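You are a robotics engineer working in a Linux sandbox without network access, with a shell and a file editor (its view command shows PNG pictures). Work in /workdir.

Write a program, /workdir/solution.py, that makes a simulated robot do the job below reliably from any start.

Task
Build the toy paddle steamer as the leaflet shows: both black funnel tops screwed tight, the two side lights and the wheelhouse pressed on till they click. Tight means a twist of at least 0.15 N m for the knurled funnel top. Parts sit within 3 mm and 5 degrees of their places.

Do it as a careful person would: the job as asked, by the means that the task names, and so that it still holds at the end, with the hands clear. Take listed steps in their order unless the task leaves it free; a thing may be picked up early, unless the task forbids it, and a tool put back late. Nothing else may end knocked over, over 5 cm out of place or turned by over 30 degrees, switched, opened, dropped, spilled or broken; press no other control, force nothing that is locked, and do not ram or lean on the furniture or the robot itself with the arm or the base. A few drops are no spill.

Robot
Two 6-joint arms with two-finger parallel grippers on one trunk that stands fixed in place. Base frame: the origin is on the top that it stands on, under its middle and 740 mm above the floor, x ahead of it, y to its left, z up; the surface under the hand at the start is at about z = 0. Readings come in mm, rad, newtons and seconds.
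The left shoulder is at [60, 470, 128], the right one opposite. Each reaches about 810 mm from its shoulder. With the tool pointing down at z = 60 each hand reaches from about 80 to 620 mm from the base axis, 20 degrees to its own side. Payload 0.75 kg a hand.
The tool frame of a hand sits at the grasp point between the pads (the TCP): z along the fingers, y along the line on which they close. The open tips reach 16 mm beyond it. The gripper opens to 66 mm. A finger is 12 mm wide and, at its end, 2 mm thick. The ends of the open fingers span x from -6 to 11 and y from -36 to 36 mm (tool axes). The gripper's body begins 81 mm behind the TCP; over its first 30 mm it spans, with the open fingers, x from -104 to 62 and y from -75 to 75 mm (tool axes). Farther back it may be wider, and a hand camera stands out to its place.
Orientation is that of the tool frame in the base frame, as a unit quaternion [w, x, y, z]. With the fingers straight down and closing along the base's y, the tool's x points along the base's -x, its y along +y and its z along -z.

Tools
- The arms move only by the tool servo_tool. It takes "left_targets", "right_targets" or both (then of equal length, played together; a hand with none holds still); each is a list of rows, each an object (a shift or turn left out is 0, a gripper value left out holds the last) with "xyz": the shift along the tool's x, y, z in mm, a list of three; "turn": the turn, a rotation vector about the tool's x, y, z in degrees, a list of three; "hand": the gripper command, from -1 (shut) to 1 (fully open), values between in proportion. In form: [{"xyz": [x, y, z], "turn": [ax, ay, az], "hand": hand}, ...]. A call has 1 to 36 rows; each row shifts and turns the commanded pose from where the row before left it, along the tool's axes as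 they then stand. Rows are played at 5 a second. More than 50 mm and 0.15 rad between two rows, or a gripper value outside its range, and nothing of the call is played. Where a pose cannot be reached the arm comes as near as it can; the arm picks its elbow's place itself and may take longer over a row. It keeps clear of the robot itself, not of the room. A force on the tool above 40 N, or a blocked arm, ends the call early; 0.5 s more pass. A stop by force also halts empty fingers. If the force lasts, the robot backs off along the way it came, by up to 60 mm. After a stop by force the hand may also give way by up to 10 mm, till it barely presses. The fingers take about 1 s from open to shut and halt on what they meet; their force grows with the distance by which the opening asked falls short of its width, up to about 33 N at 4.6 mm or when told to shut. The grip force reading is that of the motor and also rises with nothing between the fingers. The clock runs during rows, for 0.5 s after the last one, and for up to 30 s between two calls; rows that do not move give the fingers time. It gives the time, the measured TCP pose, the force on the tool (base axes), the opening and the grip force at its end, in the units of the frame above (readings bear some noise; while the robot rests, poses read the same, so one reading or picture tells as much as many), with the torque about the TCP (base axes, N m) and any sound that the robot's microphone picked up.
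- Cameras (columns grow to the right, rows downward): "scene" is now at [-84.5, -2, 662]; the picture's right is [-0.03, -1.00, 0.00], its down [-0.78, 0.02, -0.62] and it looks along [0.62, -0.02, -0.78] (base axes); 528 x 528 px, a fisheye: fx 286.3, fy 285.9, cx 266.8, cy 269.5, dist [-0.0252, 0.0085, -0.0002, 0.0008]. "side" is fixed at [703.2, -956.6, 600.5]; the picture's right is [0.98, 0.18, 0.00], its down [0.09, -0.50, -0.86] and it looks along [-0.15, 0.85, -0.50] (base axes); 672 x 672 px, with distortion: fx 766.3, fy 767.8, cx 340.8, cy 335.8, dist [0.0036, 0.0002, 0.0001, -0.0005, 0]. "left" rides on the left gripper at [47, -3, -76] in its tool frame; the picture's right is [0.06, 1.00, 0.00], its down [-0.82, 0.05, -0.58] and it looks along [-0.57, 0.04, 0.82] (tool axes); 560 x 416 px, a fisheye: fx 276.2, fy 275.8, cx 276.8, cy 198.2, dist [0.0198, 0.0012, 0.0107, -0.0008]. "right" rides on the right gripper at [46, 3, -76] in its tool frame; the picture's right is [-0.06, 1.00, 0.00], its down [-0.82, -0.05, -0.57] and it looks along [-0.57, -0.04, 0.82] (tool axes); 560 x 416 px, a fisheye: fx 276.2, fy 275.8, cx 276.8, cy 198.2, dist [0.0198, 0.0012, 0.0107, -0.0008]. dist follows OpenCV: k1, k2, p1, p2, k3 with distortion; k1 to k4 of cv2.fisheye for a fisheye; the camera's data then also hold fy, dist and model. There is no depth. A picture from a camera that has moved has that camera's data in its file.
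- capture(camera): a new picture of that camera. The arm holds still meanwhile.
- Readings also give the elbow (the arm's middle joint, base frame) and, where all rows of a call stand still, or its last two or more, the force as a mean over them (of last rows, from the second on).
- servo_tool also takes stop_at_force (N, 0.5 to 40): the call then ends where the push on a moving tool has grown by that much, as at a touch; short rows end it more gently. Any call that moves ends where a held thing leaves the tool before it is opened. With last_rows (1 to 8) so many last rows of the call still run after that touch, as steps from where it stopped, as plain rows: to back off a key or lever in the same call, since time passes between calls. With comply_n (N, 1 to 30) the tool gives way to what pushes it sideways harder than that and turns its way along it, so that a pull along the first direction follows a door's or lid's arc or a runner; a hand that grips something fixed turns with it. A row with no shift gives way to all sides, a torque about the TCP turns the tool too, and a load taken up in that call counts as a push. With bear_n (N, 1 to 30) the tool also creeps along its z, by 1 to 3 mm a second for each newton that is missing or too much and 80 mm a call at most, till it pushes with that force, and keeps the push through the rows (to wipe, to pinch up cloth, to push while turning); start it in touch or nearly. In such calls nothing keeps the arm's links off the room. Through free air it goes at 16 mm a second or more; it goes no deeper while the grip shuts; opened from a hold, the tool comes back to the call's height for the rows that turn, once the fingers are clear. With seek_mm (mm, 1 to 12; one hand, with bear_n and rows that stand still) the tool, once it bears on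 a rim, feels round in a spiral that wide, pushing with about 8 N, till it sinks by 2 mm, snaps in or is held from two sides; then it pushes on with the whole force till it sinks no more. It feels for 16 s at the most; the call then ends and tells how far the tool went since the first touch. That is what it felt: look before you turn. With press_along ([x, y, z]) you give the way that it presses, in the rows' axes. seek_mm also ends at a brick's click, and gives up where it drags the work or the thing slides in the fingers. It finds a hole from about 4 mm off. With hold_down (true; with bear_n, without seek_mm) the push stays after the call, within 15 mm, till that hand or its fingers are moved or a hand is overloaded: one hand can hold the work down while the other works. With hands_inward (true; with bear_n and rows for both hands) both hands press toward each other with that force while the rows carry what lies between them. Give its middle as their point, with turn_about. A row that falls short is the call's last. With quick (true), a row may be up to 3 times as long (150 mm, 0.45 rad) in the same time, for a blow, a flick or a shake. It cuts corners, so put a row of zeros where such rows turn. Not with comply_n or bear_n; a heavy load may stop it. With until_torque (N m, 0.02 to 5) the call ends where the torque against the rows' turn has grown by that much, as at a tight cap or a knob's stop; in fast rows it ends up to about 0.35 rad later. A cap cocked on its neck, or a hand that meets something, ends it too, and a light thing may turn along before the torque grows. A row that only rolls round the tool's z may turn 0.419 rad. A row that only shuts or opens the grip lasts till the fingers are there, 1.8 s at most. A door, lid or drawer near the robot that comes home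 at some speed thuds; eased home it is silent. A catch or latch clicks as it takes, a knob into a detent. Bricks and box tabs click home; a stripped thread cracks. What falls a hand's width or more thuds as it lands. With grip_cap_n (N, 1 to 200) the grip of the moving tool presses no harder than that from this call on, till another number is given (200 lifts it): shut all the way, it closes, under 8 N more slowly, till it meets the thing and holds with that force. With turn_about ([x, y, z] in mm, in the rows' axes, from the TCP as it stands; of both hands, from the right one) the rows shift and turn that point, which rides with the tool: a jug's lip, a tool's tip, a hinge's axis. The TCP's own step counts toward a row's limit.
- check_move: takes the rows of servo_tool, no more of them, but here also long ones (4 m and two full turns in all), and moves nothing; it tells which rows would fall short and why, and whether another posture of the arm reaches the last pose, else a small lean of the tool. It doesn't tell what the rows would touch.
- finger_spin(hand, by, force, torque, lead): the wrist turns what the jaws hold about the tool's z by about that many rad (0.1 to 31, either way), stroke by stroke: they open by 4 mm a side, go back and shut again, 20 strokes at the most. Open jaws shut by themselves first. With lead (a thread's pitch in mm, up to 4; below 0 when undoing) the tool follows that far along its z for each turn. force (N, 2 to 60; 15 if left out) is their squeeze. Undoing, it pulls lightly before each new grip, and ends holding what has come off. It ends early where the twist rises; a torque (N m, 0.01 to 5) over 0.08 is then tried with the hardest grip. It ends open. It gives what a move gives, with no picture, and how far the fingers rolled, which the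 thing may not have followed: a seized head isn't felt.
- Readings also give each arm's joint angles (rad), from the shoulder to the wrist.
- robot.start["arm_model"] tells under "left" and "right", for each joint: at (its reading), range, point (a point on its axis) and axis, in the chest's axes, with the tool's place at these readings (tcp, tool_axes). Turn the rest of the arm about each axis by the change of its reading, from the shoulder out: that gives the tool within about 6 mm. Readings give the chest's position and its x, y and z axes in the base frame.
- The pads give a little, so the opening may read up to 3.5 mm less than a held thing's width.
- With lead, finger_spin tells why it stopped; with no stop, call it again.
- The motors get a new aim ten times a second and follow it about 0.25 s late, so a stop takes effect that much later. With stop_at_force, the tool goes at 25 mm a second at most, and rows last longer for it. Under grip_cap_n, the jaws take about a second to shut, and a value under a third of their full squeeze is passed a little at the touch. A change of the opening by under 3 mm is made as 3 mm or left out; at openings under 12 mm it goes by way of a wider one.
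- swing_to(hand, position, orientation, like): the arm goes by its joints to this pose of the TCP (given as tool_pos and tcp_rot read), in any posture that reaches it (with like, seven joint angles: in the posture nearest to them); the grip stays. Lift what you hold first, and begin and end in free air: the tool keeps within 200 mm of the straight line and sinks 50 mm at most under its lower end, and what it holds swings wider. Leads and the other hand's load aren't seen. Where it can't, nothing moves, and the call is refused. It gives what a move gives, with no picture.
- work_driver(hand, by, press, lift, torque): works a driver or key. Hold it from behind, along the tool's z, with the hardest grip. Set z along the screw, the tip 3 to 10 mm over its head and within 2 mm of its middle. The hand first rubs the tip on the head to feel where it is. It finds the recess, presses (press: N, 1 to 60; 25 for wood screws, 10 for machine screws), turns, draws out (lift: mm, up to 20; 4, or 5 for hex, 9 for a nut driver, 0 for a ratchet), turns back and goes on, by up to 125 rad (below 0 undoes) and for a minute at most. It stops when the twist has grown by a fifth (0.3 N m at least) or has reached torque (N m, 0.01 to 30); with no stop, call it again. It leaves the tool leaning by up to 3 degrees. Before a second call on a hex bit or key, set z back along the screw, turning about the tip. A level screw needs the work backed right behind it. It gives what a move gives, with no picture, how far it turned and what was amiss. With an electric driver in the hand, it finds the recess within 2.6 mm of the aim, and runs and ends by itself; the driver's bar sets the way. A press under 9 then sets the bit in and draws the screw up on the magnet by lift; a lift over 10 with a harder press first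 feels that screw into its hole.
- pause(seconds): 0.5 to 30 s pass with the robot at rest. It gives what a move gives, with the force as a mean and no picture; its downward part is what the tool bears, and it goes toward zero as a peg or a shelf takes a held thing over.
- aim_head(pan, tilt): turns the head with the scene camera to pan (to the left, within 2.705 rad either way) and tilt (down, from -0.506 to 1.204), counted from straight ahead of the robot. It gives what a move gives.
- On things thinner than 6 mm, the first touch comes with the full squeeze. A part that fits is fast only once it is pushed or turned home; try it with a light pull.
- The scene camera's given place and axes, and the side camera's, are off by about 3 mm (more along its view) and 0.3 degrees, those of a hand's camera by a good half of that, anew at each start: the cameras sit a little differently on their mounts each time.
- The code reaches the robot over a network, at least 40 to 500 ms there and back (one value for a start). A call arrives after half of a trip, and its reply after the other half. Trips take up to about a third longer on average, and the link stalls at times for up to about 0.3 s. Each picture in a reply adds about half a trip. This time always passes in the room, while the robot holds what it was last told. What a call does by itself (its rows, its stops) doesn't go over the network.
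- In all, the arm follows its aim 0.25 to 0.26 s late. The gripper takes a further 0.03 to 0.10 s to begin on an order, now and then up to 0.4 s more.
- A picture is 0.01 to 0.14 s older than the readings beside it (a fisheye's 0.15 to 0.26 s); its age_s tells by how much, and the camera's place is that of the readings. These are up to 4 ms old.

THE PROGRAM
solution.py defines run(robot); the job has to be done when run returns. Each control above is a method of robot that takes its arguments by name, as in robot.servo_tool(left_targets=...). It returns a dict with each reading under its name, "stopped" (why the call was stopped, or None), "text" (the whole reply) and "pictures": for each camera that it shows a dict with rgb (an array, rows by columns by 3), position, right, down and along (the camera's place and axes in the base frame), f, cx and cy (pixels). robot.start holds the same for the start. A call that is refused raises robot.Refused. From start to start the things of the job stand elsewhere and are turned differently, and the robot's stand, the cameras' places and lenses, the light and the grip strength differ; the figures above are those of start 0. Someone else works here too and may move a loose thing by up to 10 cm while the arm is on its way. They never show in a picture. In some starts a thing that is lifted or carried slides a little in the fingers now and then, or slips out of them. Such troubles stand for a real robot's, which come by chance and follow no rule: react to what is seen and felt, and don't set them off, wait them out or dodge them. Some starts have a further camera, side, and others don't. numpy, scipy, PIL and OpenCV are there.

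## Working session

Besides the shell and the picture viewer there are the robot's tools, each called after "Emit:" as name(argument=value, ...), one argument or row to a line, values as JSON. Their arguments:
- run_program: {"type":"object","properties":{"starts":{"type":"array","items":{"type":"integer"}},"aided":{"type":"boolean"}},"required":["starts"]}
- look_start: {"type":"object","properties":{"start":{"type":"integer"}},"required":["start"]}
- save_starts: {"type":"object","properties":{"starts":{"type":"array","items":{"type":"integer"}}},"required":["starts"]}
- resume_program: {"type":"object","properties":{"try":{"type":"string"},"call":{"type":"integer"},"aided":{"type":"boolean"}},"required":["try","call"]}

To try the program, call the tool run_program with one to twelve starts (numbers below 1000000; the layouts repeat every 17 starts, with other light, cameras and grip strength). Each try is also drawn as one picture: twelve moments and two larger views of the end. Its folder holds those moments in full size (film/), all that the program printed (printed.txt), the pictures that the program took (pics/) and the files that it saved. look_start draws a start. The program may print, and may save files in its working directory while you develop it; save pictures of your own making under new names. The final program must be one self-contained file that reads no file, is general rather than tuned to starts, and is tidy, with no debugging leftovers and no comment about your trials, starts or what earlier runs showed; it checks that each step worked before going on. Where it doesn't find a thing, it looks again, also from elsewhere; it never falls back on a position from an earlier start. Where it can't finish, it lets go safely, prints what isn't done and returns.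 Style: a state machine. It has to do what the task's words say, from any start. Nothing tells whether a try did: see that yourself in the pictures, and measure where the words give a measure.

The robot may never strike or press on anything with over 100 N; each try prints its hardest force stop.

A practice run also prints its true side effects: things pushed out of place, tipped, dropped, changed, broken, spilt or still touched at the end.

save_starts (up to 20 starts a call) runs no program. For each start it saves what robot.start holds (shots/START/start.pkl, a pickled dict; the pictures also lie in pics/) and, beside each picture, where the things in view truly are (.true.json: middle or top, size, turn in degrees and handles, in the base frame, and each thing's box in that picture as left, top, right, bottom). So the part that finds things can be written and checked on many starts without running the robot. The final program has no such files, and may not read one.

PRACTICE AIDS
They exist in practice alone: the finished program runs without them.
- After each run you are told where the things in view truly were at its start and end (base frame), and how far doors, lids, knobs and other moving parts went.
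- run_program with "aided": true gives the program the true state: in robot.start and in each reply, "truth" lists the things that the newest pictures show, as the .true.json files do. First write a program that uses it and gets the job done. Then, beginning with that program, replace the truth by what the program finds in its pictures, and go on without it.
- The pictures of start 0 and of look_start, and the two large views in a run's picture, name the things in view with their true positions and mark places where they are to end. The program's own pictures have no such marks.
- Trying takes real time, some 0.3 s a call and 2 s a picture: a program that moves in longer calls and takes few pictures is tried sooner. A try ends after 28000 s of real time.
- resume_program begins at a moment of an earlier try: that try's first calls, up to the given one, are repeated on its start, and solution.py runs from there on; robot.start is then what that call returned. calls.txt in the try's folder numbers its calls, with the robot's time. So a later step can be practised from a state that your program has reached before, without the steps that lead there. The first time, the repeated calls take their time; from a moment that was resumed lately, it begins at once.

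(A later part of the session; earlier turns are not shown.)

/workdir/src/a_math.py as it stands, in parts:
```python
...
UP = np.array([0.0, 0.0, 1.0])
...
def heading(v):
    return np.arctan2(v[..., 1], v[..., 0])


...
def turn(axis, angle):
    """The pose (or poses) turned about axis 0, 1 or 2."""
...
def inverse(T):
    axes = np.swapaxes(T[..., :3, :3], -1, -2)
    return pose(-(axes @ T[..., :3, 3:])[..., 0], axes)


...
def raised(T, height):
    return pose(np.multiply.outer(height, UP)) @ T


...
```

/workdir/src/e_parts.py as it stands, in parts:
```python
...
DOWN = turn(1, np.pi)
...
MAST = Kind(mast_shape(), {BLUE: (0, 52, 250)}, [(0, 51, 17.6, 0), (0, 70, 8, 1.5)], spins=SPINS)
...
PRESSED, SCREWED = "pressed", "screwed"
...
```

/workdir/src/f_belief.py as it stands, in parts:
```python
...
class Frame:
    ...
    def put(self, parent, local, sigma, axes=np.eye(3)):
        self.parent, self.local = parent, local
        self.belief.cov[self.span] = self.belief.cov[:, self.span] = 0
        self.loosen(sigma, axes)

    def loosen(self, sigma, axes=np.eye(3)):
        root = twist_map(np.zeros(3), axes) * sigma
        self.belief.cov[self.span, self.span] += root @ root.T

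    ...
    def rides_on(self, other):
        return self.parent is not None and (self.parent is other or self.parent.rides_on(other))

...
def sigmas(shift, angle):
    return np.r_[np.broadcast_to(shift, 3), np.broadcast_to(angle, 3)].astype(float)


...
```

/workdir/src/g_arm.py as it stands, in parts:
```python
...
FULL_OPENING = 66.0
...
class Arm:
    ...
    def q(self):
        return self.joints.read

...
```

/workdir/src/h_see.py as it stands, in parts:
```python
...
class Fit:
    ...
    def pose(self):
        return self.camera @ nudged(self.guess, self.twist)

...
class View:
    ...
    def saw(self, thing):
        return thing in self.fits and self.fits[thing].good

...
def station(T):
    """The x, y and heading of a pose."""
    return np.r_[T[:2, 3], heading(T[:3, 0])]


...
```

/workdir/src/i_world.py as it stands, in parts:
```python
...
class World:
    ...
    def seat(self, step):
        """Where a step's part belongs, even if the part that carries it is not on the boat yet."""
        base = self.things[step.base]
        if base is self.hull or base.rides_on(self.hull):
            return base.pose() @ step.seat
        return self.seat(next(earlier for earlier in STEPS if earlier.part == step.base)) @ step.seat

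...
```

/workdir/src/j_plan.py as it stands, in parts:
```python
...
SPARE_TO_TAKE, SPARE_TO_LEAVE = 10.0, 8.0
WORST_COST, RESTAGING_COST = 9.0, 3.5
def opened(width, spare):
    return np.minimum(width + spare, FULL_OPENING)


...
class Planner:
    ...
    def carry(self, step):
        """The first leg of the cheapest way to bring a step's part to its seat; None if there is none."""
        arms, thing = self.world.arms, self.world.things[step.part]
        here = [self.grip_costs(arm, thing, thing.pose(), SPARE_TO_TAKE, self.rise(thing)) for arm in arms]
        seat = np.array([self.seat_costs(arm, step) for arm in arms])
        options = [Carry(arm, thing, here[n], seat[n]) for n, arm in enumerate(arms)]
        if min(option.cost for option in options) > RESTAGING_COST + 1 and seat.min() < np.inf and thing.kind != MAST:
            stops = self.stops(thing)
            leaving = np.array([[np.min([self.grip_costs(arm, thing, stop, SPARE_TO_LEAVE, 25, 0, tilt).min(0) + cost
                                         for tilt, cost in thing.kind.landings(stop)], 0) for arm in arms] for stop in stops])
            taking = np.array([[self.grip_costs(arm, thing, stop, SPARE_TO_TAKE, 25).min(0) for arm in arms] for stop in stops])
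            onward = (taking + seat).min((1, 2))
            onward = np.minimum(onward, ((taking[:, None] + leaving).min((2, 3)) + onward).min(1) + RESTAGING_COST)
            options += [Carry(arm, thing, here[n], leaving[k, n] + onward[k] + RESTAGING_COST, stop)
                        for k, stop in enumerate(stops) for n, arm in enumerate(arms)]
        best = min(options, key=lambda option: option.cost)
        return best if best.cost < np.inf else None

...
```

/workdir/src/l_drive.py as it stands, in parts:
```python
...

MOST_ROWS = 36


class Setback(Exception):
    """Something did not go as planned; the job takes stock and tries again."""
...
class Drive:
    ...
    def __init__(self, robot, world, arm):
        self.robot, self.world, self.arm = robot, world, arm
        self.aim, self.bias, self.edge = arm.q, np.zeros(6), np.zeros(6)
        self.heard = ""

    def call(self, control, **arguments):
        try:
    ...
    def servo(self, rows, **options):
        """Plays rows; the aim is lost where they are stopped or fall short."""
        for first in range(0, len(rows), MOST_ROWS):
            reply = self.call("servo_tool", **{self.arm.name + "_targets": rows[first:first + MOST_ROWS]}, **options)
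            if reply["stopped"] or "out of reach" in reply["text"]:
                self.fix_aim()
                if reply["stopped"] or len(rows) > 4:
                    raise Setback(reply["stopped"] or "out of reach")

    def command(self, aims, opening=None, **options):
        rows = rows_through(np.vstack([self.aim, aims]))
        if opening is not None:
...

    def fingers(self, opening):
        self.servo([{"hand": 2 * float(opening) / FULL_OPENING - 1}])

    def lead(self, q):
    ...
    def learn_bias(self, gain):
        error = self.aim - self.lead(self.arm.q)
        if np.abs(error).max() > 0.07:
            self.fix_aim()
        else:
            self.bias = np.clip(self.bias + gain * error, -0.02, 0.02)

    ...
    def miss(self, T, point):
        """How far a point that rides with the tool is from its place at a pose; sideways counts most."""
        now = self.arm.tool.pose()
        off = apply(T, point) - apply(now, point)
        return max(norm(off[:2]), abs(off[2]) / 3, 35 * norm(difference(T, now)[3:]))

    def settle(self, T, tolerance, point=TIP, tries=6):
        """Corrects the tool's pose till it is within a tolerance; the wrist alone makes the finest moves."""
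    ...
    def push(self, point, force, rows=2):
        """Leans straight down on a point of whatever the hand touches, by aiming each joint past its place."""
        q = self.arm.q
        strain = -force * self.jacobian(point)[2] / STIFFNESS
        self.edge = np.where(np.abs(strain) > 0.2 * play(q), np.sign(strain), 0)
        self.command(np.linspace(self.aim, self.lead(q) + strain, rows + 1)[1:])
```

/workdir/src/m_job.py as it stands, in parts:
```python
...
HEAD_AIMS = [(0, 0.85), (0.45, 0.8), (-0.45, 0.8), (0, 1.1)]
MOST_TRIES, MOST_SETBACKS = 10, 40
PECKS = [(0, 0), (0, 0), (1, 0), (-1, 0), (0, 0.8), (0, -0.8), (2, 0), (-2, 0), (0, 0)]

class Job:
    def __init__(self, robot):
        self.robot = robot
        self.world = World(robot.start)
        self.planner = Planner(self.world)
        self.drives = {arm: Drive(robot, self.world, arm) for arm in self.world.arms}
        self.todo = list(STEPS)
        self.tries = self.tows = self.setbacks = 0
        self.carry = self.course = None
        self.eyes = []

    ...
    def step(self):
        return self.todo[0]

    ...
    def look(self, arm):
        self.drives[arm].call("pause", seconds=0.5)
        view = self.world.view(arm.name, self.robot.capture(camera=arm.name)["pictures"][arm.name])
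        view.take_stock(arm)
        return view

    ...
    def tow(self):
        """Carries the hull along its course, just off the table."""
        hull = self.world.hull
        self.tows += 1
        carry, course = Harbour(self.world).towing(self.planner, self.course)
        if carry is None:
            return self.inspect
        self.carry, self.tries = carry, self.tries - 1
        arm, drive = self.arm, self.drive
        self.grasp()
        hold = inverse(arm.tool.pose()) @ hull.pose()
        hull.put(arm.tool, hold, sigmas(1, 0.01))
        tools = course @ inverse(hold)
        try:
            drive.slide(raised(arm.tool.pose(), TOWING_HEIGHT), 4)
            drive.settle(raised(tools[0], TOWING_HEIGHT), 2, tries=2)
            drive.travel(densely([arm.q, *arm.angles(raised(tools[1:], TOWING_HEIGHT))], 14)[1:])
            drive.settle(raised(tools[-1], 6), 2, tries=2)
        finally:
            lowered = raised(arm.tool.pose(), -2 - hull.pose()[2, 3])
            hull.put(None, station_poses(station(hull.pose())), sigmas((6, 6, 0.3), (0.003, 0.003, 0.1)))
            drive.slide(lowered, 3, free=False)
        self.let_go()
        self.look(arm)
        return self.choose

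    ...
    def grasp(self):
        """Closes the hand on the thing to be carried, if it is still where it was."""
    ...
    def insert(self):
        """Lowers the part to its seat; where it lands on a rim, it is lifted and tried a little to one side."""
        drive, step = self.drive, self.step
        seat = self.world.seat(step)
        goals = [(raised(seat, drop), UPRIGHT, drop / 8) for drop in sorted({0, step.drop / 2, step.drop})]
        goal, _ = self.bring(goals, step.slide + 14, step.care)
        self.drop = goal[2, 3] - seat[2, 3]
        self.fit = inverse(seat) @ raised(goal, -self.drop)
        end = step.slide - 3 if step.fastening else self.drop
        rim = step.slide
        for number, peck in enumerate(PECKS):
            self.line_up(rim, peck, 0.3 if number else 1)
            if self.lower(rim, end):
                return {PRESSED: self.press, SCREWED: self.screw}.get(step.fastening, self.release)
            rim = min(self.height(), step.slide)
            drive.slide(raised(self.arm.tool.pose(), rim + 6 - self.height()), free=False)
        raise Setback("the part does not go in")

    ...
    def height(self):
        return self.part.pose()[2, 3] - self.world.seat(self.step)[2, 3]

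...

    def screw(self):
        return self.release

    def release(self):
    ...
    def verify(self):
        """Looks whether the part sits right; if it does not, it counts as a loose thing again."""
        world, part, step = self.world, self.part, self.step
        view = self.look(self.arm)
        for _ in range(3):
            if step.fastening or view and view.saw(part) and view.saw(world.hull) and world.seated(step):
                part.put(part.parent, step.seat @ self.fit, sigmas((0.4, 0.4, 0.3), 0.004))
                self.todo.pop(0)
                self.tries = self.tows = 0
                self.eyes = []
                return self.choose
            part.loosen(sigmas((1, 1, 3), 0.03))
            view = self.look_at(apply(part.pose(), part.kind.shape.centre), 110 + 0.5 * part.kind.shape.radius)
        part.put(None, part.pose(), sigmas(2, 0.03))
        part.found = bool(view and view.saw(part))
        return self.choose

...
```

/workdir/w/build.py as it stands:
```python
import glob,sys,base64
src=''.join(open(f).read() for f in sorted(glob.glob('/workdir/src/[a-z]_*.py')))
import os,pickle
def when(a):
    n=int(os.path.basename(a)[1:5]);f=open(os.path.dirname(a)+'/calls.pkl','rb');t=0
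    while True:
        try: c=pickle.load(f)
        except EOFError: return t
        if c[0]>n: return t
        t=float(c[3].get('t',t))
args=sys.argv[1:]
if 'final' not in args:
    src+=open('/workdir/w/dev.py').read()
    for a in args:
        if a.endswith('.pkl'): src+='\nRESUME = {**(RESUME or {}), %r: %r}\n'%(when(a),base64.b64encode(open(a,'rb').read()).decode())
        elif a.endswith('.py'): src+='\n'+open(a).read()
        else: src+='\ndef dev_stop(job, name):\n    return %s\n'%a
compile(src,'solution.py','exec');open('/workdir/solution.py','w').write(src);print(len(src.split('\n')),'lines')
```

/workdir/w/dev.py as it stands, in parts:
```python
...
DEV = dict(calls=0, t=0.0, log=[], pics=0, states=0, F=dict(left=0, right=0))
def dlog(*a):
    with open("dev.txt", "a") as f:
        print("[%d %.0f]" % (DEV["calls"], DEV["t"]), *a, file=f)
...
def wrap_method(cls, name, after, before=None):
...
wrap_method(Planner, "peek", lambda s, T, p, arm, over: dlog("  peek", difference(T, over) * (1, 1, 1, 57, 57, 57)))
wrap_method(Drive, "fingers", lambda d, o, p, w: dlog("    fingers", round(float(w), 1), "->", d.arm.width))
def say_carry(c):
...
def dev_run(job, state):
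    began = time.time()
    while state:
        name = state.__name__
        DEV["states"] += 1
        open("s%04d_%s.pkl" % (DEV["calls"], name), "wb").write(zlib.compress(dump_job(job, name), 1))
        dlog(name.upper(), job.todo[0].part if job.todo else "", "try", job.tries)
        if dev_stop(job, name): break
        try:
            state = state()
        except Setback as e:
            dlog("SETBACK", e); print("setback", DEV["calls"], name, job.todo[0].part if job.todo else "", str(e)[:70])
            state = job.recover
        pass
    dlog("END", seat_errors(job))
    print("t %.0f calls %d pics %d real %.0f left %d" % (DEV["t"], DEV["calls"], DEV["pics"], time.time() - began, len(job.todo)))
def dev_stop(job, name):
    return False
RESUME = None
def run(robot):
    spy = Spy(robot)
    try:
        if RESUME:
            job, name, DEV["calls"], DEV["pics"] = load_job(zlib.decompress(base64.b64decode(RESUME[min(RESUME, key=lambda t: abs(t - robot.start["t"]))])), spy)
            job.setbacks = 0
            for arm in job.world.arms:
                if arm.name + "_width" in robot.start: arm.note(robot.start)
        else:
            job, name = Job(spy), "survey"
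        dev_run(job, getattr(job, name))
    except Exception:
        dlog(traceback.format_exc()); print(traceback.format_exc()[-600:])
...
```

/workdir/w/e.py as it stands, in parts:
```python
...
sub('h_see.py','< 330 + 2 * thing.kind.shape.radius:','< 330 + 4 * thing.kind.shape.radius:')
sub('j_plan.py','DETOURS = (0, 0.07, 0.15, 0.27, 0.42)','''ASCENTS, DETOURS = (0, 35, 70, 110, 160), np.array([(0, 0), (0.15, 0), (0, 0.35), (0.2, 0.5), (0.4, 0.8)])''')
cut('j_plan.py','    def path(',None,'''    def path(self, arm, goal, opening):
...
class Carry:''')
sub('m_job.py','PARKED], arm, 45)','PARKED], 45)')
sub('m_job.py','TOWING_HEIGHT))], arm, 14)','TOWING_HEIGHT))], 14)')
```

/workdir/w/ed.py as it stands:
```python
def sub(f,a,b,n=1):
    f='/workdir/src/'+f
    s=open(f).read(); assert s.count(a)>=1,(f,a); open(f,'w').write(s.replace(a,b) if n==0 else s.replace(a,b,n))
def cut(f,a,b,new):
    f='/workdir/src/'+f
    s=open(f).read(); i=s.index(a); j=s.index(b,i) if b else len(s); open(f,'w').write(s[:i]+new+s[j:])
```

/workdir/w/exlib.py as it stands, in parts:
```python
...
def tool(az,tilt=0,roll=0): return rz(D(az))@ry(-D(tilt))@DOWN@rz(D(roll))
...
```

```bash
cd /workdir/w; python - <<'E'
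from ed import *
sub('l_drive.py','''        self.heard = ""

    def call''','''        self.heard, self.drags = "", []

    def call''')
sub('l_drive.py','''                    raise Setback(reply["stopped"] or "out of reach")

''','''                    raise Setback(reply["stopped"] or "out of reach")
        return reply

''')
sub('l_drive.py','''    def fingers(self, opening):
        self.servo([{"hand": 2 * float(opening) / FULL_OPENING - 1}])
''','''    def fingers(self, opening, force=FULL_GRIP):
        self.servo([{"hand": 2 * float(opening) / FULL_OPENING - 1}], grip_cap_n=force)

    def roll(self, angle):
        """Rolls the hand about its own axis, and tells by how much the twist exceeds that of free turning."""
        count = 1 + int(abs(angle) / 0.35)
        self.aim = self.aim + np.r_[np.zeros(5), angle]
        self.edge[5] = np.sign(angle)
        reply = self.servo([{"turn": [0, 0, float(np.degrees(angle / count))]}] * count)
        twist = -np.dot(reply[self.arm.name + "_torque"], self.arm.tool.pose()[:3, 2])
        excess = twist - np.median(self.drags or twist)
        if angle > 0 and excess < SNUG_TWIST:
            self.drags.append(twist)
        return excess
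''')
sub('l_drive.py','''MOST_ROWS = 36
''','''MOST_ROWS = 36
LIGHT_GRIP, FULL_GRIP = 16, 200
SNUG_TWIST, TIGHT_TWIST = 0.09, 0.22
''')
sub('m_job.py','''    def screw(self):
        return self.release
''','''    def start_thread(self):
        """Gives the top its first turn; from then on it is a part of the boat."""
        arm, drive, part = self.arm, self.drive, self.part
        drive.push(part.pose()[:3, 3], 5)
        drive.roll(np.clip(STROKE - arm.q[5], 0.1, 1))
        part.put(self.world.hull, raised(self.step.seat, self.height()), sigmas((0.3, 0.3, 1), 0.003))
        arm.held = None
        return self.wind_back

    def wind_back(self):
        """Opens the fingers, rolls back, and takes the top lightly about its middle."""
        arm, drive, part, hull = self.arm, self.drive, self.part, self.world.hull
        self.tries += 0.15
        if self.tries > MOST_TRIES:
            raise Setback("the top does not get tight")
        drive.push(part.pose()[:3, 3], 0)
        drive.fingers(opened(self.carry.width, SPARE_TO_TAKE))
        drive.roll(-STROKE - 0.1 - arm.q[5])
        drive.roll(0.1)
        hull.loosen(sigmas((1.5, 1.5, 0), (0, 0, 0.02)))
        part.loosen(sigmas((0, 0, 0.7), 0))
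        view = self.look(arm)
        target = pose(part.pose()[:3, 3] + 16 * UP) @ turn(2, heading(-arm.tool.pose()[:3, 0])) @ DOWN
        if not (view.saw(part) or view.saw(hull)) or drive.miss(target, AXLE) > 6:
            raise Setback("the top is not between the fingers")
        drive.settle(target, 0.7, AXLE, 4)
        drive.fingers(0, LIGHT_GRIP)
        return self.screw

    def screw(self):
        """Turns the top down by one stroke, in short pieces near its seat, where the light grip slips."""
        arm, drive, part = self.arm, self.drive, self.part
        drive.push(part.pose()[:3, 3], 3)
        while arm.q[5] < STROKE - 0.2:
            angle = np.clip(min(2 * np.pi * (self.height() - 1.2) / PITCH, STROKE - arm.q[5]), 0.25, 1.3)
            if abs(arm.width + 1 - self.carry.width) > 3:
                raise Setback("the fingers are not on the top")
            if drive.roll(angle) > SNUG_TWIST:
                return self.tighten
            part.local = raised(part.local, -PITCH * angle / (2 * np.pi))
        return self.wind_back

    def tighten(self):
        """Grips the top hard, leans on it so that the boat stays put, and turns it till the twist is enough."""
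        drive = self.drive
        drive.fingers(0)
        drive.push(self.part.pose()[:3, 3], 10)
        for _ in range(12):
            twist = drive.roll(0.025)
            if twist > TIGHT_TWIST:
                break
        if twist < TIGHT_TWIST:
            return self.wind_back
        drive.push(self.part.pose()[:3, 3], 0)
        if self.height() > 2.5:
            raise Setback("the top binds above its seat")
        return self.release
''')
sub('m_job.py','{PRESSED: self.press, SCREWED: self.screw}','{PRESSED: self.press, SCREWED: self.start_thread}')
sub('m_job.py','''PECKS = [''','''PITCH, STROKE, AXLE = 2.0, 2.6, np.array([0, 0, 10.0])
PECKS = [''')
sub('m_job.py','''        self.grasp()
        hold = inverse(arm.tool.pose()) @ part.pose()
''','''        self.grasp()
        if part.rides_on(self.world.hull):
            return self.wind_back
        hold = inverse(arm.tool.pose()) @ part.pose()
''')
sub('j_plan.py','''        if min(option.cost for option in options) > RESTAGING_COST + 1 and seat.min() < np.inf and thing.kind != MAST:''',
'''        stands_alone = thing.kind != MAST and thing.parent is None
        if min(option.cost for option in options) > RESTAGING_COST + 1 and seat.min() < np.inf and stands_alone:''')
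s=open('dev.py').read()
s=s.replace('''wrap_method(Drive, "fingers", lambda d, o, p, w: dlog(''','''wrap_method(Drive, "roll", lambda d, o, p, a: dlog("    roll %.2f -> %.2f q6 %.2f w %.1f" % (a, o, d.arm.q[5], d.arm.width), "base %.2f" % np.median(d.drags or 0), DEV["F"][d.arm.name], d.arm.tool.pose()[:3, 3]))
wrap_method(Drive, "fingers", lambda d, o, p, w, *a: dlog(''')
s=s.replace('''            job.setbacks = 0
''','''            job.setbacks = 0
            for d in job.drives.values(): d.drags = getattr(d, "drags", [])
''')
s=s.replace('''job.todo[0].part if job.todo else "", "try", job.tries)''','''job.todo[0].part if job.todo else "", "try %.1f" % job.tries, "h %.1f" % job.height() if job.todo else "", station(job.world.hull.pose()) * (1, 1, 57.3))''')
open('dev.py','w').write(s)
open('xskip.py','w').write('''def dev_stop(job, name):
    if name == "choose" and job.tries >= 5 and job.todo:
        dlog("SKIP", job.step.part); print("skip", job.step.part); job.todo.pop(0); job.tries = job.tows = 0
    return job.setbacks >= 9 or DEV["t"] > 2200
''')
E
python build.py ../runs/016_start10/s0591_insert.pkl xskip.py
```

```text
2564 lines
```

Emit:
resume_program(
  try="016_start10",
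  call=591,
)

```text
start 10: the program ran to its end; ended at 1364 s after 454 calls; force stops 0; side effects: none; picture: runs/020_start10/film.png
truly, at the start (base frame, mm): steamer hull middle [526.0, -34.0, 68.0], turned 108.0 degrees; toy boiler middle [531.0, -280.0, 25.0], turned 90.0 degrees; paddle wheel middle [626.0, -282.0, 27.0], turned 90.0 degrees; steamer deck middle [368.0, -380.0, 26.0], turned -46.0 degrees; steamer cabin middle [625.0, -414.0, 21.0], turned 90.0 degrees; cabin roof middle [530.0, -403.0, 21.0], turned 90.0 degrees; steamer funnel middle [378.0, 168.0, 20.0], turned -16.0 degrees; steamer funnel middle [446.0, 315.0, 24.0], turned -40.0 degrees; life ring middle [610.0, 223.0, 9.0], turned 134.0 degrees; flag mast middle [458.0, 357.0, 54.0], turned 90.0 degrees; toy captain middle [547.0, 175.0, 19.0], turned -40.0 degrees; toy sailor middle [504.0, 336.0, 23.0], turned -6.0 degrees; knurled funnel top middle [519.0, 233.0, 12.0], turned 90.0 degrees; knurled funnel top middle [469.0, 250.0, 12.0], turned 62.0 degrees; red side light middle [544.0, 351.0, 12.0], turned 126.0 degrees; green side light middle [519.0, 279.0, 12.0], turned 114.0 degrees
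truly, at the end (base frame, mm): steamer hull middle [365.0, 128.0, 68.0], turned 100.0 degrees; paddle wheel middle [391.0, -14.0, 29.0], turned 100.0 degrees; steamer deck middle [362.0, 150.0, 48.0], turned 100.0 degrees; steamer cabin middle [364.0, 133.0, 59.0], turned 99.0 degrees; cabin roof middle [365.0, 133.0, 85.0], turned 98.0 degrees; steamer funnel middle [373.0, 85.0, 104.0], turned 120.0 degrees; steamer funnel middle [363.0, 140.0, 104.0], turned -147.0 degrees; life ring middle [345.0, 250.0, 47.0], turned 134.0 degrees; flag mast middle [345.0, 250.0, 92.0], turned 103.0 degrees; toy captain middle [350.0, 219.0, 61.0], turned -50.0 degrees; toy sailor middle [379.0, 46.0, 61.0], turned 112.0 degrees; knurled funnel top middle [372.0, 85.0, 131.0], turned 73.0 degrees; knurled funnel top middle [363.0, 141.0, 131.0], turned 31.0 degrees; red side light middle [318.0, 162.0, 46.0], turned 29.0 degrees; green side light middle [397.0, 176.0, 46.0], turned 63.0 degrees; round wheelhouse middle [357.0, 184.0, 100.0], turned -107.0 degrees
setback 811 take wheelhouse the hand does not get to the thing
t 1364 calls 1045 pics 167 real 1295 left 0
```

View /workdir/runs/020_start10/film.png

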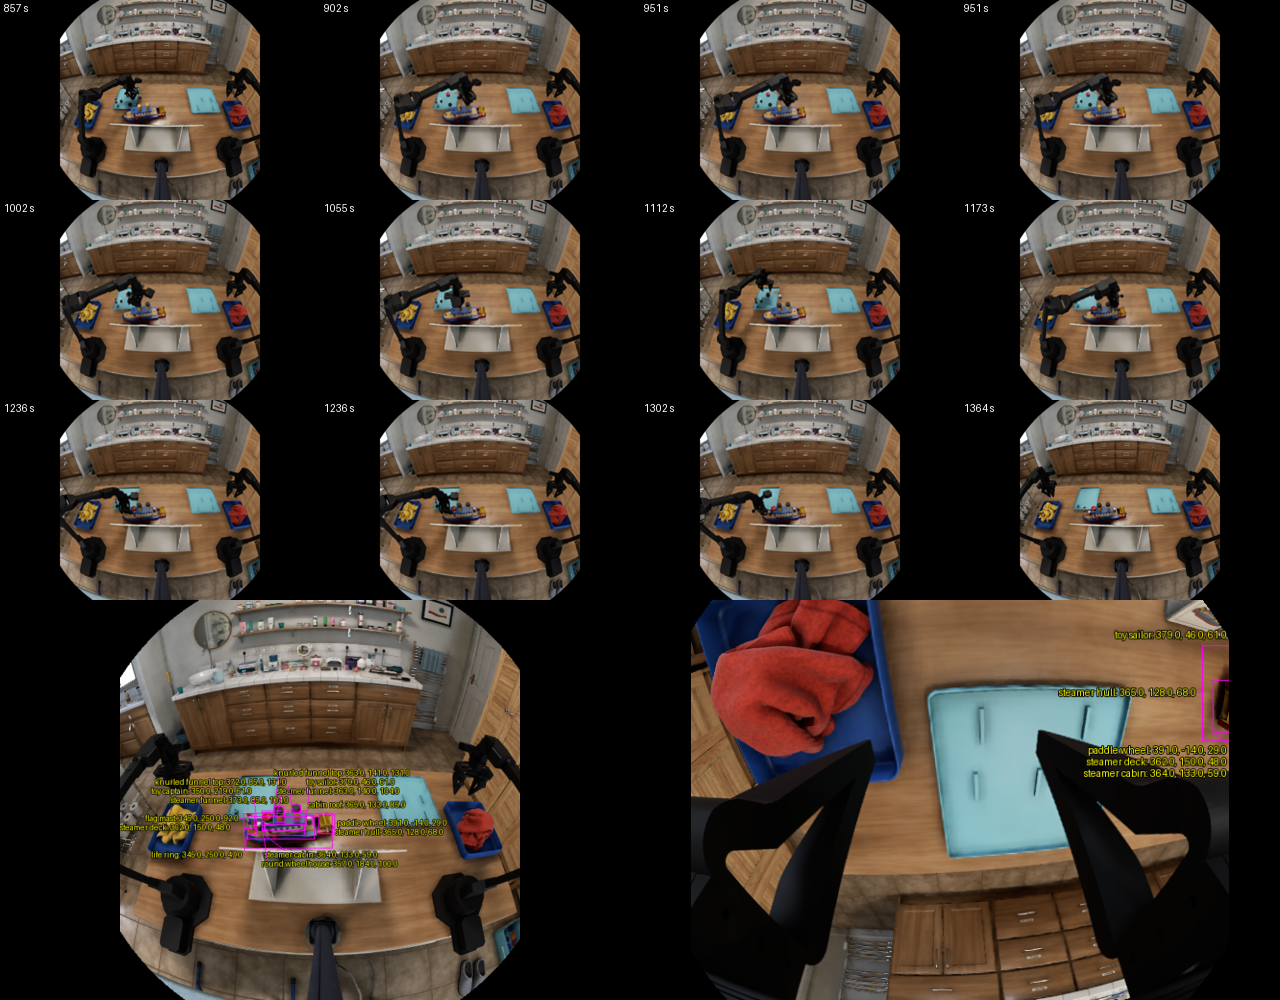

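```bash
cd /workdir; cut -c1-150 runs/020_start10/dev.txt | grep -v "look v\|   slide\|travel\|roll 1.30\|roll 0.10\|roll -5\|fingers\|push 0\|push 3\|course" | sed -n 1,200p | awk '!/roll 0.25/ || (++n%4==0)' | head -150
```

```text
[591 0] INSERT aft top try 1.0 h -95.3 [371.  114.3 101.8]
[598 866]     settled 0.5 in 3 off [0.6 0.2 1.6] ang 5
[600 868]     push 5 moved [-1.2  0.9 -5.1] F [ 2.5 -2.   6.5]
[600 868]   lower from 11.0 to 8.0 True h 4.9 xy [-0.2  1. ]
[600 868] START_THREAD aft top try 1.0 h 4.9 [371.  114.1 101.7]
[601 869]     push 5 moved [-0.  -0.  -0.1] F [ 3.  -4.1 11.5]
[602 870]     roll 1.00 -> 0.00 q6 0.98 w 27.3 base 0.14 [ 5.2 -5.3 10.7] [376.1  88.4 144.6]
[602 870] WIND_BACK aft top try 1.0 h 4.6 [371.  114.1 101.7]
[605 876]     roll -3.69 -> -0.21 q6 -2.70 w 38.4 base 0.14 [ 0.8 -0.9  0. ] [376.1  87.9 144.5]
[608 878]     settled 0.7 in 0 off [0.3 0.  0.3] ang 9
[609 879] SCREW aft top try 1.1 h 5.0 [370.4 114.3 101.8]
[614 886] WIND_BACK aft top try 1.1 h 3.3 [370.4 114.3 101.8]
[623 897]     settled 0.7 in 3 off [0.2 0.6 0.2] ang 8
[624 898] SCREW aft top try 1.3 h 3.6 [370.1 114.7 101.7]
[629 906] WIND_BACK aft top try 1.3 h 1.9 [370.1 114.7 101.7]
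[638 916]     settled 0.7 in 3 off [-0.1 -0.9  0.7] ang 13
[639 918] SCREW aft top try 1.4 h 2.1 [368.6 113.7 100.9]
[643 922]     roll 0.29 -> -0.01 q6 0.24 w 27.4 base 0.12 [-0.7  1.8  6.1] [373.   86.4 142. ]
[647 926]     roll 0.25 -> 0.01 q6 1.25 w 27.4 base 0.13 [-0.8  0.3  3.3] [374.3  86.2 141.4]
[651 929]     roll 0.25 -> 0.01 q6 2.25 w 27.4 base 0.12 [ 6.1 -7.7  9.5] [374.1  85.2 141.3]
[652 930] WIND_BACK aft top try 1.4 h 0.5 [368.6 113.7 100.9]
[660 939]     settled 0.7 in 2 off [ 0.7 -0.3  1.2] ang 2
[661 940] SCREW aft top try 1.6 h 0.5 [366.8 112.   99.8]
[665 944]     roll 0.25 -> 0.04 q6 -1.87 w 28.1 base 0.12 [ 2.1 -4.2  8.3] [371.   84.2 141.2]
[669 947]     roll 0.25 -> 0.01 q6 -0.87 w 28.1 base 0.12 [-3.6  4.5  3.3] [370.3  84.7 140.6]
[672 950] TIGHTEN aft top try 1.6 h -0.2 [366.8 112.   99.8]
[674 952]     push 10 moved [ 0.1 -0.  -0. ] F [-1.6  0.9 12.6]
[675 953]     roll 0.03 -> 0.30 q6 -0.12 w 27.6 base 0.12 [-2.4  1.3 11.9] [370.9  85.8 140.1]
[676 954] RELEASE aft top try 1.6 h -0.2 [366.8 112.   99.8]
[678 957] VERIFY aft top try 1.6 h 0.0 [366.8 112.   99.8]
[680 958] CHOOSE fore top try 0.0 h -120.0 [367.8 111.4  99.6]
[680 958] INSPECT fore top try 1.0 h -120.0 [367.8 111.4  99.6]
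[683 962]   plan fore top left cost 1.0 lean 0 griptilt 0 w 28.5 at [468. 248.  23.] stop None 0.3s
[683 962] TAKE fore top try 1.0 h -120.0 [367.8 111.6  99.5]
[687 967]     settled 1.5 in 0 off [-1.5 -0.1 -1.2] ang 2
[688 969]     settled 0.9 in 0 off [ 0.2  0.8 -0. ] ang 4
[692 972] INSERT fore top try 1.0 h -97.3 [367.9 111.6  99.5]
[696 979]     settled 1.5 in 1 off [ 0.  -0.8  1.5] ang 1
[696 979]     settled 1.5 in 0 off [ 0.  -0.8  1.5] ang 1
[705 986]     settled 0.5 in 6 off [ 1.5 -1.7 -0.1] ang 15
[707 989]     push 5 moved [-0.1 -0.   0. ] F [ 1.7 -1.3  8.8]
[707 989]   lower from 11.0 to 8.0 False h 10.5 xy [ 1.9 -1.9]
[711 992]     settled 1.5 in 1 off [ 0.7 -0.5  1. ] ang 9
[711 992]     settled 1.5 in 0 off [ 0.7 -0.5  1. ] ang 9
[715 995]     settled 0.5 in 1 off [0.3 0.3 0.1] ang 3
[717 997]     push 5 moved [-1.   0.5 -4.9] F [-0.6  0.5  2. ]
[717 997]   lower from 10.5 to 8.0 True h 4.7 xy [-0.3  1.2]
[717 997] START_THREAD fore top try 1.0 h 4.7 [367.7 111.7  99.5]
[718 998]     push 5 moved [-0.1  0.  -0.1] F [ 2.1 -0.5  8. ]
[719 1000]     roll 1.00 -> 0.01 q6 1.08 w 27.9 base 0.12 [ 2.  -1.6  9. ] [362.4 140.8 146.8]
[719 1000] WIND_BACK fore top try 1.0 h 4.4 [367.7 111.7  99.5]
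[722 1005]     roll -3.78 -> -0.26 q6 -2.69 w 38.9 base 0.12 [ 1.4 -1.1 -0.1] [362.7 140.7 147.2]
[727 1009]     settled 0.7 in 2 off [-0.2 -0.8  0.1] ang 10
[728 1010] SCREW fore top try 1.1 h 5.4 [366.8 112.1  99.3]
[733 1017] WIND_BACK fore top try 1.1 h 3.7 [366.8 112.1  99.3]
[741 1027]     settled 0.7 in 2 off [-0.  -0.2 -0. ] ang 13
[742 1028] SCREW fore top try 1.3 h 3.8 [366.  112.   99.5]
[747 1035] WIND_BACK fore top try 1.3 h 2.1 [366.  112.   99.5]
[753 1043]     settled 0.7 in 0 off [ 0.4 -0.3 -0.5] ang 14
[754 1044] SCREW fore top try 1.4 h 2.2 [364.7 112.  100.1]
[758 1050]     roll 0.47 -> 0.01 q6 0.45 w 28.2 base 0.12 [ 0.7 -0.6  7.4] [360.6 141.  140.1]
[759 1050]     roll 0.25 -> 0.01 q6 0.69 w 28.2 base 0.13 [-5.7  4.3  3.3] [360.7 141.  140. ]
[763 1054]     roll 0.25 -> -0.04 q6 1.69 w 28.2 base 0.13 [ 0.8 -1.3  5.8] [361.2 140.7 139.2]
[766 1056] WIND_BACK fore top try 1.4 h 0.6 [364.7 112.  100.1]
[776 1068]     settled 0.7 in 4 off [ 0.5 -0.6 -0.1] ang 7
[777 1069] SCREW fore top try 1.6 h 0.7 [365.  112.   99.9]
[779 1071]     roll 0.25 -> -0.03 q6 -2.39 w 27.4 base 0.12 [ 0.3 -2.   7.7] [360.5 138.6 140.1]
[783 1074]     roll 0.25 -> 0.01 q6 -1.39 w 27.4 base 0.12 [ 0.2 -1.6  8.3] [358.9 139.3 139.8]
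[787 1078]     roll 0.25 -> -0.05 q6 -0.38 w 27.4 base 0.12 [-3.2  3.2  5.3] [359.4 140.9 139.3]
[788 1078] TIGHTEN fore top try 1.6 h -0.0 [365.  112.   99.9]
[790 1080]     push 10 moved [ 0.1 -0.   0. ] F [ 0.6  0.2 13. ]
[791 1081]     roll 0.03 -> 0.20 q6 -0.13 w 27.0 base 0.12 [ 2.9 -4.9 16. ] [360.  141.  139.2]
[792 1082]     roll 0.03 -> 0.21 q6 -0.11 w 27.0 base 0.12 [-3.5  1.8  9.4] [360.  141.  139.2]
[793 1083]     roll 0.03 -> 0.24 q6 -0.08 w 27.0 base 0.12 [ 2.2 -4.2 15.3] [360.  141.1 139.2]
[794 1084] RELEASE fore top try 1.6 h -0.0 [365.  112.   99.9]
[796 1086] VERIFY fore top try 1.6 h 0.0 [365.  112.   99.9]
[798 1088] CHOOSE wheelhouse try 0.0 h -79.4 [366.4 111.3  99.9]
[798 1088] INSPECT wheelhouse try 1.0 h -79.4 [366.4 111.3  99.9]
[801 1092]   plan wheelhouse left cost 0.5 lean 2 griptilt 0 w 32.8 at [578. 286.  29.] stop None 0.2s
[801 1092] TAKE wheelhouse try 1.0 h -79.4 [366.4 111.3  99.9]
[806 1097]     settled 1.5 in 1 off [-0.3 -0.6 -3.7] ang 7
[811 1102]     settled 0.9 in 4 off [-3.6  3.6 -4.3] ang 19
[811 1102] SETBACK the hand does not get to the thing
[811 1102] RECOVER wheelhouse try 1.0 h -79.4 [366.4 111.3  99.9]
[813 1105] CHOOSE wheelhouse try 1.0 h -79.4 [366.4 111.3  99.9]
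[813 1105] INSPECT wheelhouse try 2.0 h -79.4 [366.4 111.3  99.9]
[816 1109]   plan wheelhouse left cost 0.5 lean 2 griptilt 0 w 32.8 at [578. 286.  29.] stop None 0.2s
[816 1109] TAKE wheelhouse try 2.0 h -79.4 [366.4 111.3  99.9]
[826 1120]     settled 1.5 in 6 off [-4.   1.3 -5.5] ang 15
[831 1125]     settled 0.9 in 4 off [-0.9 -1.4 -2.5] ang 11
[835 1128] INSERT wheelhouse try 2.0 h -56.6 [366.4 111.3  99.9]
[839 1135]     settled 1.5 in 1 off [-1.  -1.2  0.6] ang 2
[840 1136]     settled 1.5 in 1 off [-0.7 -0.2 -0. ] ang 10
[845 1140]     settled 0.5 in 2 off [-0.1 -0.4  0.3] ang 3
[846 1141]   lower from 10.1 to 7.1 True h 5.3 xy [ 0.2 -0.3]
[846 1141] PRESS wheelhouse try 2.0 h 5.3 [366.3 111.3  99.9]
[847 1142]     push 6 moved [-0.5  0.5 -3.8] F [-3.6  3.1  5.2]
[848 1143]     push 11 moved [-0.  -0.1 -0.5] F [-0.3 -0.2 14.5]
[849 1144]     push 16 moved [ 0.2  0.1 -0.1] F [ 1.9 -0.3 20.8]
[850 1145]    !! servo_tool None ['heard: snap']
[850 1145]     push 20 moved [ 0.2  0.2 -0.9] F [ 2.1 -1.9 25.8]
[851 1146]     push 1 moved [-0.1 -0.1  0.2] F [0.9 0.1 3.6]
[851 1146] RELEASE wheelhouse try 2.0 h 0.1 [366.3 111.3  99.9]
[853 1149] VERIFY wheelhouse try 2.0 h 0.0 [366.3 111.3  99.9]
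[855 1150] CHOOSE sailor try 0.0 h -37.5 [366.6 110.7  99.9]
[855 1150] INSPECT sailor try 1.0 h -37.5 [366.6 110.7  99.9]
[858 1155]   plan sailor left cost 2.9 lean 0 griptilt 0 w 16.5 at [506. 333.  50.] stop None 0.8s
[858 1155] TAKE sailor try 1.0 h -37.5 [366.7 110.7  99.9]
[862 1160]     settled 1.5 in 0 off [-1.4 -0.4 -1.6] ang 6
[863 1162]     settled 0.9 in 0 off [-0.1  0.9 -0.1] ang 7
[867 1165] INSERT sailor try 1.0 h -14.6 [366.7 110.7  99.9]
[877 1181]     settled 0.5 in 6 off [-0.9  0.7  0.4] ang 8
[879 1183]     push 5 moved [-0.1 -0.3  0. ] F [-1.6  2.5  6.5]
[879 1183]   lower from 7.7 to 0.0 False h 7.3 xy [-0.1 -1.9]
[883 1186]     settled 1.5 in 1 off [ 0.9 -1.2  3.2] ang 7
[884 1187]     settled 1.5 in 1 off [ 1.2 -0.3  3.4] ang 12
[889 1191]     settled 0.5 in 2 off [-0.   0.2 -0.4] ang 7
[891 1193]   lower from 7.3 to 0.0 True h -0.5 xy [ 0.5 -0.3]
[891 1193] RELEASE sailor try 1.0 h -0.5 [366.5 110.7  99.8]
[893 1196] VERIFY sailor try 1.0 h 0.0 [366.5 110.7  99.8]
[898 1206]   seated True [0.3 0.2 0.6] 0.4
[898 1206] CHOOSE captain try 0.0 h -41.7 [366.2 110.9  99.8]
[898 1206] INSPECT captain try 1.0 h -41.7 [366.2 110.9  99.8]
[901 1210]   plan captain left cost 1.4 lean 10 griptilt 10 w 18.5 at [546. 172.  26.] stop None 0.8s
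[901 1210] TAKE captain try 1.0 h -41.7 [366.3 110.9  99.8]
[907 1217]     settled 1.5 in 2 off [-0.9  0.1 -2.9] ang 10
[912 1222]     settled 0.9 in 4 off [0.  0.  1.2] ang 14
[916 1226] INSERT captain try 1.0 h -18.6 [366.3 110.9  99.8]
[920 1233]     settled 1.5 in 1 off [-0.1  0.1  0.4] ang 10
[920 1233]     settled 1.5 in 0 off [-0.1  0.1  0.4] ang 10
[925 1237]     settled 0.5 in 2 off [ 0.6 -0.2  0.9] ang 5
[926 1239]   lower from 7.7 to 0.0 True h 0.8 xy [ 0.1 -0.1]
[926 1239] RELEASE captain try 1.0 h 0.8 [366.3 110.8  99.8]
[928 1242] VERIFY captain try 1.0 h 0.0 [366.3 110.8  99.8]
[930 1243]   seated True [-0.1 -0.   1.1] 0.5
[930 1243] CHOOSE life ring try 0.0 h -37.9 [366.3 110.5  99.8]
[930 1243] INSPECT life ring try 1.0 h -37.9 [366.3 110.5  99.8]
[933 1247]   plan life ring left cost 1.9 lean 11 griptilt 10 w 34.0 at [609. 220.  22.] stop None 0.8s
[933 1247] TAKE life ring try 1.0 h -37.9 [366.3 110.5  99.8]
[938 1254]     settled 1.5 in 1 off [ 0.1 -0.6 -4.7] ang 6
[940 1256]     settled 0.9 in 1 off [-0.2  0.  -1.6] ang 8
[944 1260] INSERT life ring try 1.0 h -16.6 [366.3 110.5  99.8]
[949 1267]     settled 1.5 in 2 off [ 0.2  1.  -1.3] ang 11
[949 1267]     settled 1.5 in 0 off [0.2 1.  0. ] ang 11
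[952 1270]     settled 0.5 in 0 off [-0.3  0.2  0.1] ang 9
[954 1272]     push 5 moved [0. 0. 0.] F [-0.5  1.3  7. ]
[954 1272]   lower from 19.4 to 6.0 False h 20.3 xy [ 1.8 -1.6]
[958 1275]     settled 1.5 in 1 off [-0.4  0.7 -1.2] ang 14
[958 1275]     settled 1.5 in 0 off [-0.4  0.7 -1.2] ang 14
[962 1279]     settled 0.5 in 1 off [ 0.  -0.3 -0.7] ang 4
```

```bash
cd /workdir; awk -F'[][ ]' '$2>=802 && $2<=832' runs/020_start10/dev.txt | cut -c1-150 | grep -v "look v"; echo; awk -F'[][ ]' '$2>=962' runs/020_start10/dev.txt | cut -c1-170 | grep -v "look v\|   slide\|travel\|fingers\|course"
```

```text
[802 1094]     travel l 3 at [575. 289.  74.] q [-34  71 100   1 139 -11] off [-0.7  3.5  0.1] bias [ -3  15 -20  -1   6   9]
[805 1096]     slide l by [  1.1  -2.5 -27.3] off [-2.3  0.2 -2. ] ang 5 F [0.4 0.1 3.1]
[806 1097]     settled 1.5 in 1 off [-0.3 -0.6 -3.7] ang 7
[807 1098]     slide l by [  0.9   0.9 -14.3] off [-3.   0.5 -3.3] ang 6 F [0.9 0.  2.8]
[808 1099]     slide l by [ 3.  -0.5  3.3] off [-4.2  3.8 -4.8] ang 18 F [-13.    4.5   0.3]
[809 1100]     slide l by [ 4.2 -3.8  4.8] off [-4.1  1.8 -4.6] ang 16 F [-12.    6.2  -0.2]
[810 1101]     slide l by [ 4.1 -1.8  4.6] off [-3.5 -1.  -4.7] ang 10 F [-5.9  1.8  1.8]
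[811 1102]     slide l by [3.5 1.  4.7] off [-3.6  3.6 -4.3] ang 19 F [-8.1  2.2  0.6]
[811 1102]     settled 0.9 in 4 off [-3.6  3.6 -4.3] ang 19
[811 1102] SETBACK the hand does not get to the thing
[811 1102] RECOVER wheelhouse try 1.0 h -79.4 [366.4 111.3  99.9]
[812 1103]     fingers 52.5 -> 52.0
[813 1105]     slide l by [-1.  -0.8 45. ] off [-3.8  1.1 -4. ] ang 17 F [ 1.1  0.1 -5.8]
[813 1105] CHOOSE wheelhouse try 1.0 h -79.4 [366.4 111.3  99.9]
[813 1105]   course None cost now 0.2 0.0s
[813 1105] INSPECT wheelhouse try 2.0 h -79.4 [366.4 111.3  99.9]
[814 1108]     travel l 8 at [539. 259. 144.] q [ -51   54  110   28  142 -122] off [-3.4 -0.1 -5.8] bias [ -4  15 -20   2  10   8]
[816 1109]   plan wheelhouse left cost 0.5 lean 2 griptilt 0 w 32.8 at [578. 286.  29.] stop None 0.2s
[816 1109] TAKE wheelhouse try 2.0 h -79.4 [366.4 111.3  99.9]
[817 1112]     travel l 8 at [574. 289.  74.] q [-34  71 100   1 140 -13] off [-2.3  3.2 -0.1] bias [ -4  18 -20   0  12  11]
[820 1115]     slide l by [  2.6  -2.4 -27.2] off [-3.2  2.5 -3.2] ang 15 F [ 1.  -0.6  3. ]
[822 1116]     slide l by [0.4 0.  5.2] off [-3.2  0.9 -5.7] ang 12 F [-10.3   4.6   0.5]
[823 1117]     slide l by [ 3.2 -0.9  5.7] off [-3.5  0.2 -5.3] ang 14 F [-2.9  0.5 -0.2]
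[824 1118]     slide l by [ 3.5 -0.2  5.3] off [-2.8  3.5 -5.5] ang 13 F [-5.8  2.5  0.2]
[825 1119]     slide l by [ 2.8 -3.5  5.5] off [-4.1  0.8 -5.5] ang 15 F [ 2.9 -0.4  0.6]
[826 1120]     slide l by [ 4.1 -0.8  5.5] off [-4.   1.3 -5.5] ang 15 F [ 1.  -1.6  0.5]
[826 1120]     settled 1.5 in 6 off [-4.   1.3 -5.5] ang 15
[827 1121]     slide l by [  4.7  -1.1 -12.5] off [-6.9  2.9 -4.2] ang 28 F [-7.2  2.7  1.5]
[828 1122]     slide l by [ 6.9 -2.9  4.2] off [-3.3  0.7 -3.1] ang 13 F [-11.8   4.1  -0.9]
[829 1123]     slide l by [ 3.3 -0.7  3.1] off [-1.5  2.1 -1.9] ang 11 F [-11.    4.2   1.5]
[831 1125]     settled 0.9 in 4 off [-0.9 -1.4 -2.5] ang 11
[832 1126]     fingers 0.0 -> 30.8

[962 1279]     settled 0.5 in 1 off [ 0.  -0.3 -0.7] ang 4
[964 1281]     push 5 moved [ 0.1 -0.1 -0. ] F [ 0.9 -1.  10.8]
[964 1281]   lower from 19.4 to 6.0 False h 20.1 xy [ 1.7 -2. ]
[968 1284]     settled 1.5 in 1 off [ 0.6 -1.2 -0.6] ang 7
[968 1284]     settled 1.5 in 0 off [ 0.6 -1.2 -0.6] ang 7
[977 1292]     settled 0.5 in 6 off [-0.6 -0.7  0.4] ang 15
[979 1294]     push 5 moved [ 0.1 -0.1 -0.1] F [-0.1 -0.2  7.4]
[979 1294]   lower from 19.4 to 6.0 False h 19.9 xy [ 3.1 -3.1]
[983 1297]     settled 1.5 in 1 off [ 0.2 -0.7 -0.3] ang 6
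[983 1297]     settled 1.5 in 0 off [ 0.2 -0.7 -0.3] ang 6
[987 1300]     settled 0.5 in 1 off [0.4 0.  1.3] ang 6
[989 1303]     push 5 moved [ 0.1 -0.   0. ] F [ 1.5 -0.6 10.3]
[989 1303]   lower from 19.4 to 6.0 False h 19.7 xy [ 2.7 -1.1]
[993 1306]     settled 1.5 in 1 off [ 0.6 -0.5 -0. ] ang 9
[993 1306]     settled 1.5 in 0 off [ 0.6 -0.5 -0. ] ang 9
[999 1311]     settled 0.5 in 3 off [ 0.3  0.3 -1.1] ang 2
[1001 1313]     push 5 moved [ 0.1 -0.   0.1] F [ 3.  -3.2 10.4]
[1001 1313]   lower from 19.4 to 6.0 False h 19.7 xy [ 3.2 -0.8]
[1005 1317]     settled 1.5 in 1 off [ 0.4  0.9 -0.9] ang 3
[1005 1317]     settled 1.5 in 0 off [ 0.4  0.9 -0.9] ang 3
[1011 1322]     settled 0.5 in 3 off [-0.2  0.3 -1. ] ang 10
[1013 1324]   lower from 19.4 to 6.0 True h 4.8 xy [-0.2  0.4]
[1013 1324] RELEASE life ring try 1.0 h 4.8 [365.9 112.3  99.9]
[1015 1327] VERIFY life ring try 1.0 h 0.0 [365.9 112.3  99.9]
[1017 1328]   seated True [-0.1 -0.2  0.7] 0.1
[1017 1328] CHOOSE mast try 0.0 h -38.2 [366.1 112.3  99.9]
[1017 1328] INSPECT mast try 1.0 h -38.2 [366.1 112.3  99.9]
[1020 1332]   plan mast left cost 0.6 lean 0 griptilt 0 w 17.6 at [458. 352.  68.] stop None 0.5s
[1020 1332] TAKE mast try 1.0 h -38.1 [366.4 112.2  99.9]
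[1024 1338]     settled 1.5 in 0 off [-0.1  0.4 -1.1] ang 6
[1025 1340]     settled 0.9 in 0 off [-0.7  0.1 -0.5] ang 4
[1029 1343] INSERT mast try 1.0 h -9.6 [366.6 112.1  99.9]
[1033 1350]     settled 1.5 in 1 off [ 0.6 -1.1  0.8] ang 3
[1033 1350]     settled 1.5 in 0 off [ 0.6 -1.1  0.8] ang 3
[1037 1353]     settled 0.5 in 1 off [0.5 0.1 0.9] ang 3
[1040 1356]   lower from 19.4 to 0.0 True h -0.7 xy [ 0.1 -0.6]
[1040 1356] RELEASE mast try 1.0 h -0.7 [366.6 111.9  99.9]
[1042 1360] VERIFY mast try 1.0 h 0.0 [366.6 111.9  99.9]
[1044 1361]   seated True [-0.7 -0.2  0.4] 0.5
[1044 1361] CHOOSE  try 0.0  [366.6 111.3  99.9]
[1044 1361] FINISH  try 0.0  [366.6 111.3  99.9]
[1045 1364] END [('boiler', array([ 0.3, -0.4, -0.4]), 0.1), ('paddle wheel', array([-0.7, -0.7, -0.7]), 179.8), ('green light', array([ 0. ,  0.1, -0.1]), 0.1), ('red li
```

```bash
cd /workdir/w; python - <<'E'
from ed import *
sub('l_drive.py','-0.02, 0.02)','-0.045, 0.045)')
sub('m_job.py','''        self.tries += 0.15
        if self.tries > MOST_TRIES:
''','''        self.strokes += 1
        if self.strokes % MOST_STROKES == 0:
''')
sub('m_job.py','self.tries = self.tows = self.setbacks = 0','self.tries = self.tows = self.strokes = self.setbacks = 0')
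sub('m_job.py','''                self.tries = self.tows = 0
''','''                self.tries = self.tows = self.strokes = 0
''')
sub('m_job.py','MOST_TRIES, MOST_SETBACKS = 10, 40','MOST_TRIES, MOST_STROKES, MOST_SETBACKS = 10, 9, 40')
E
python build.py xskip.py
```

```text
2562 lines
```

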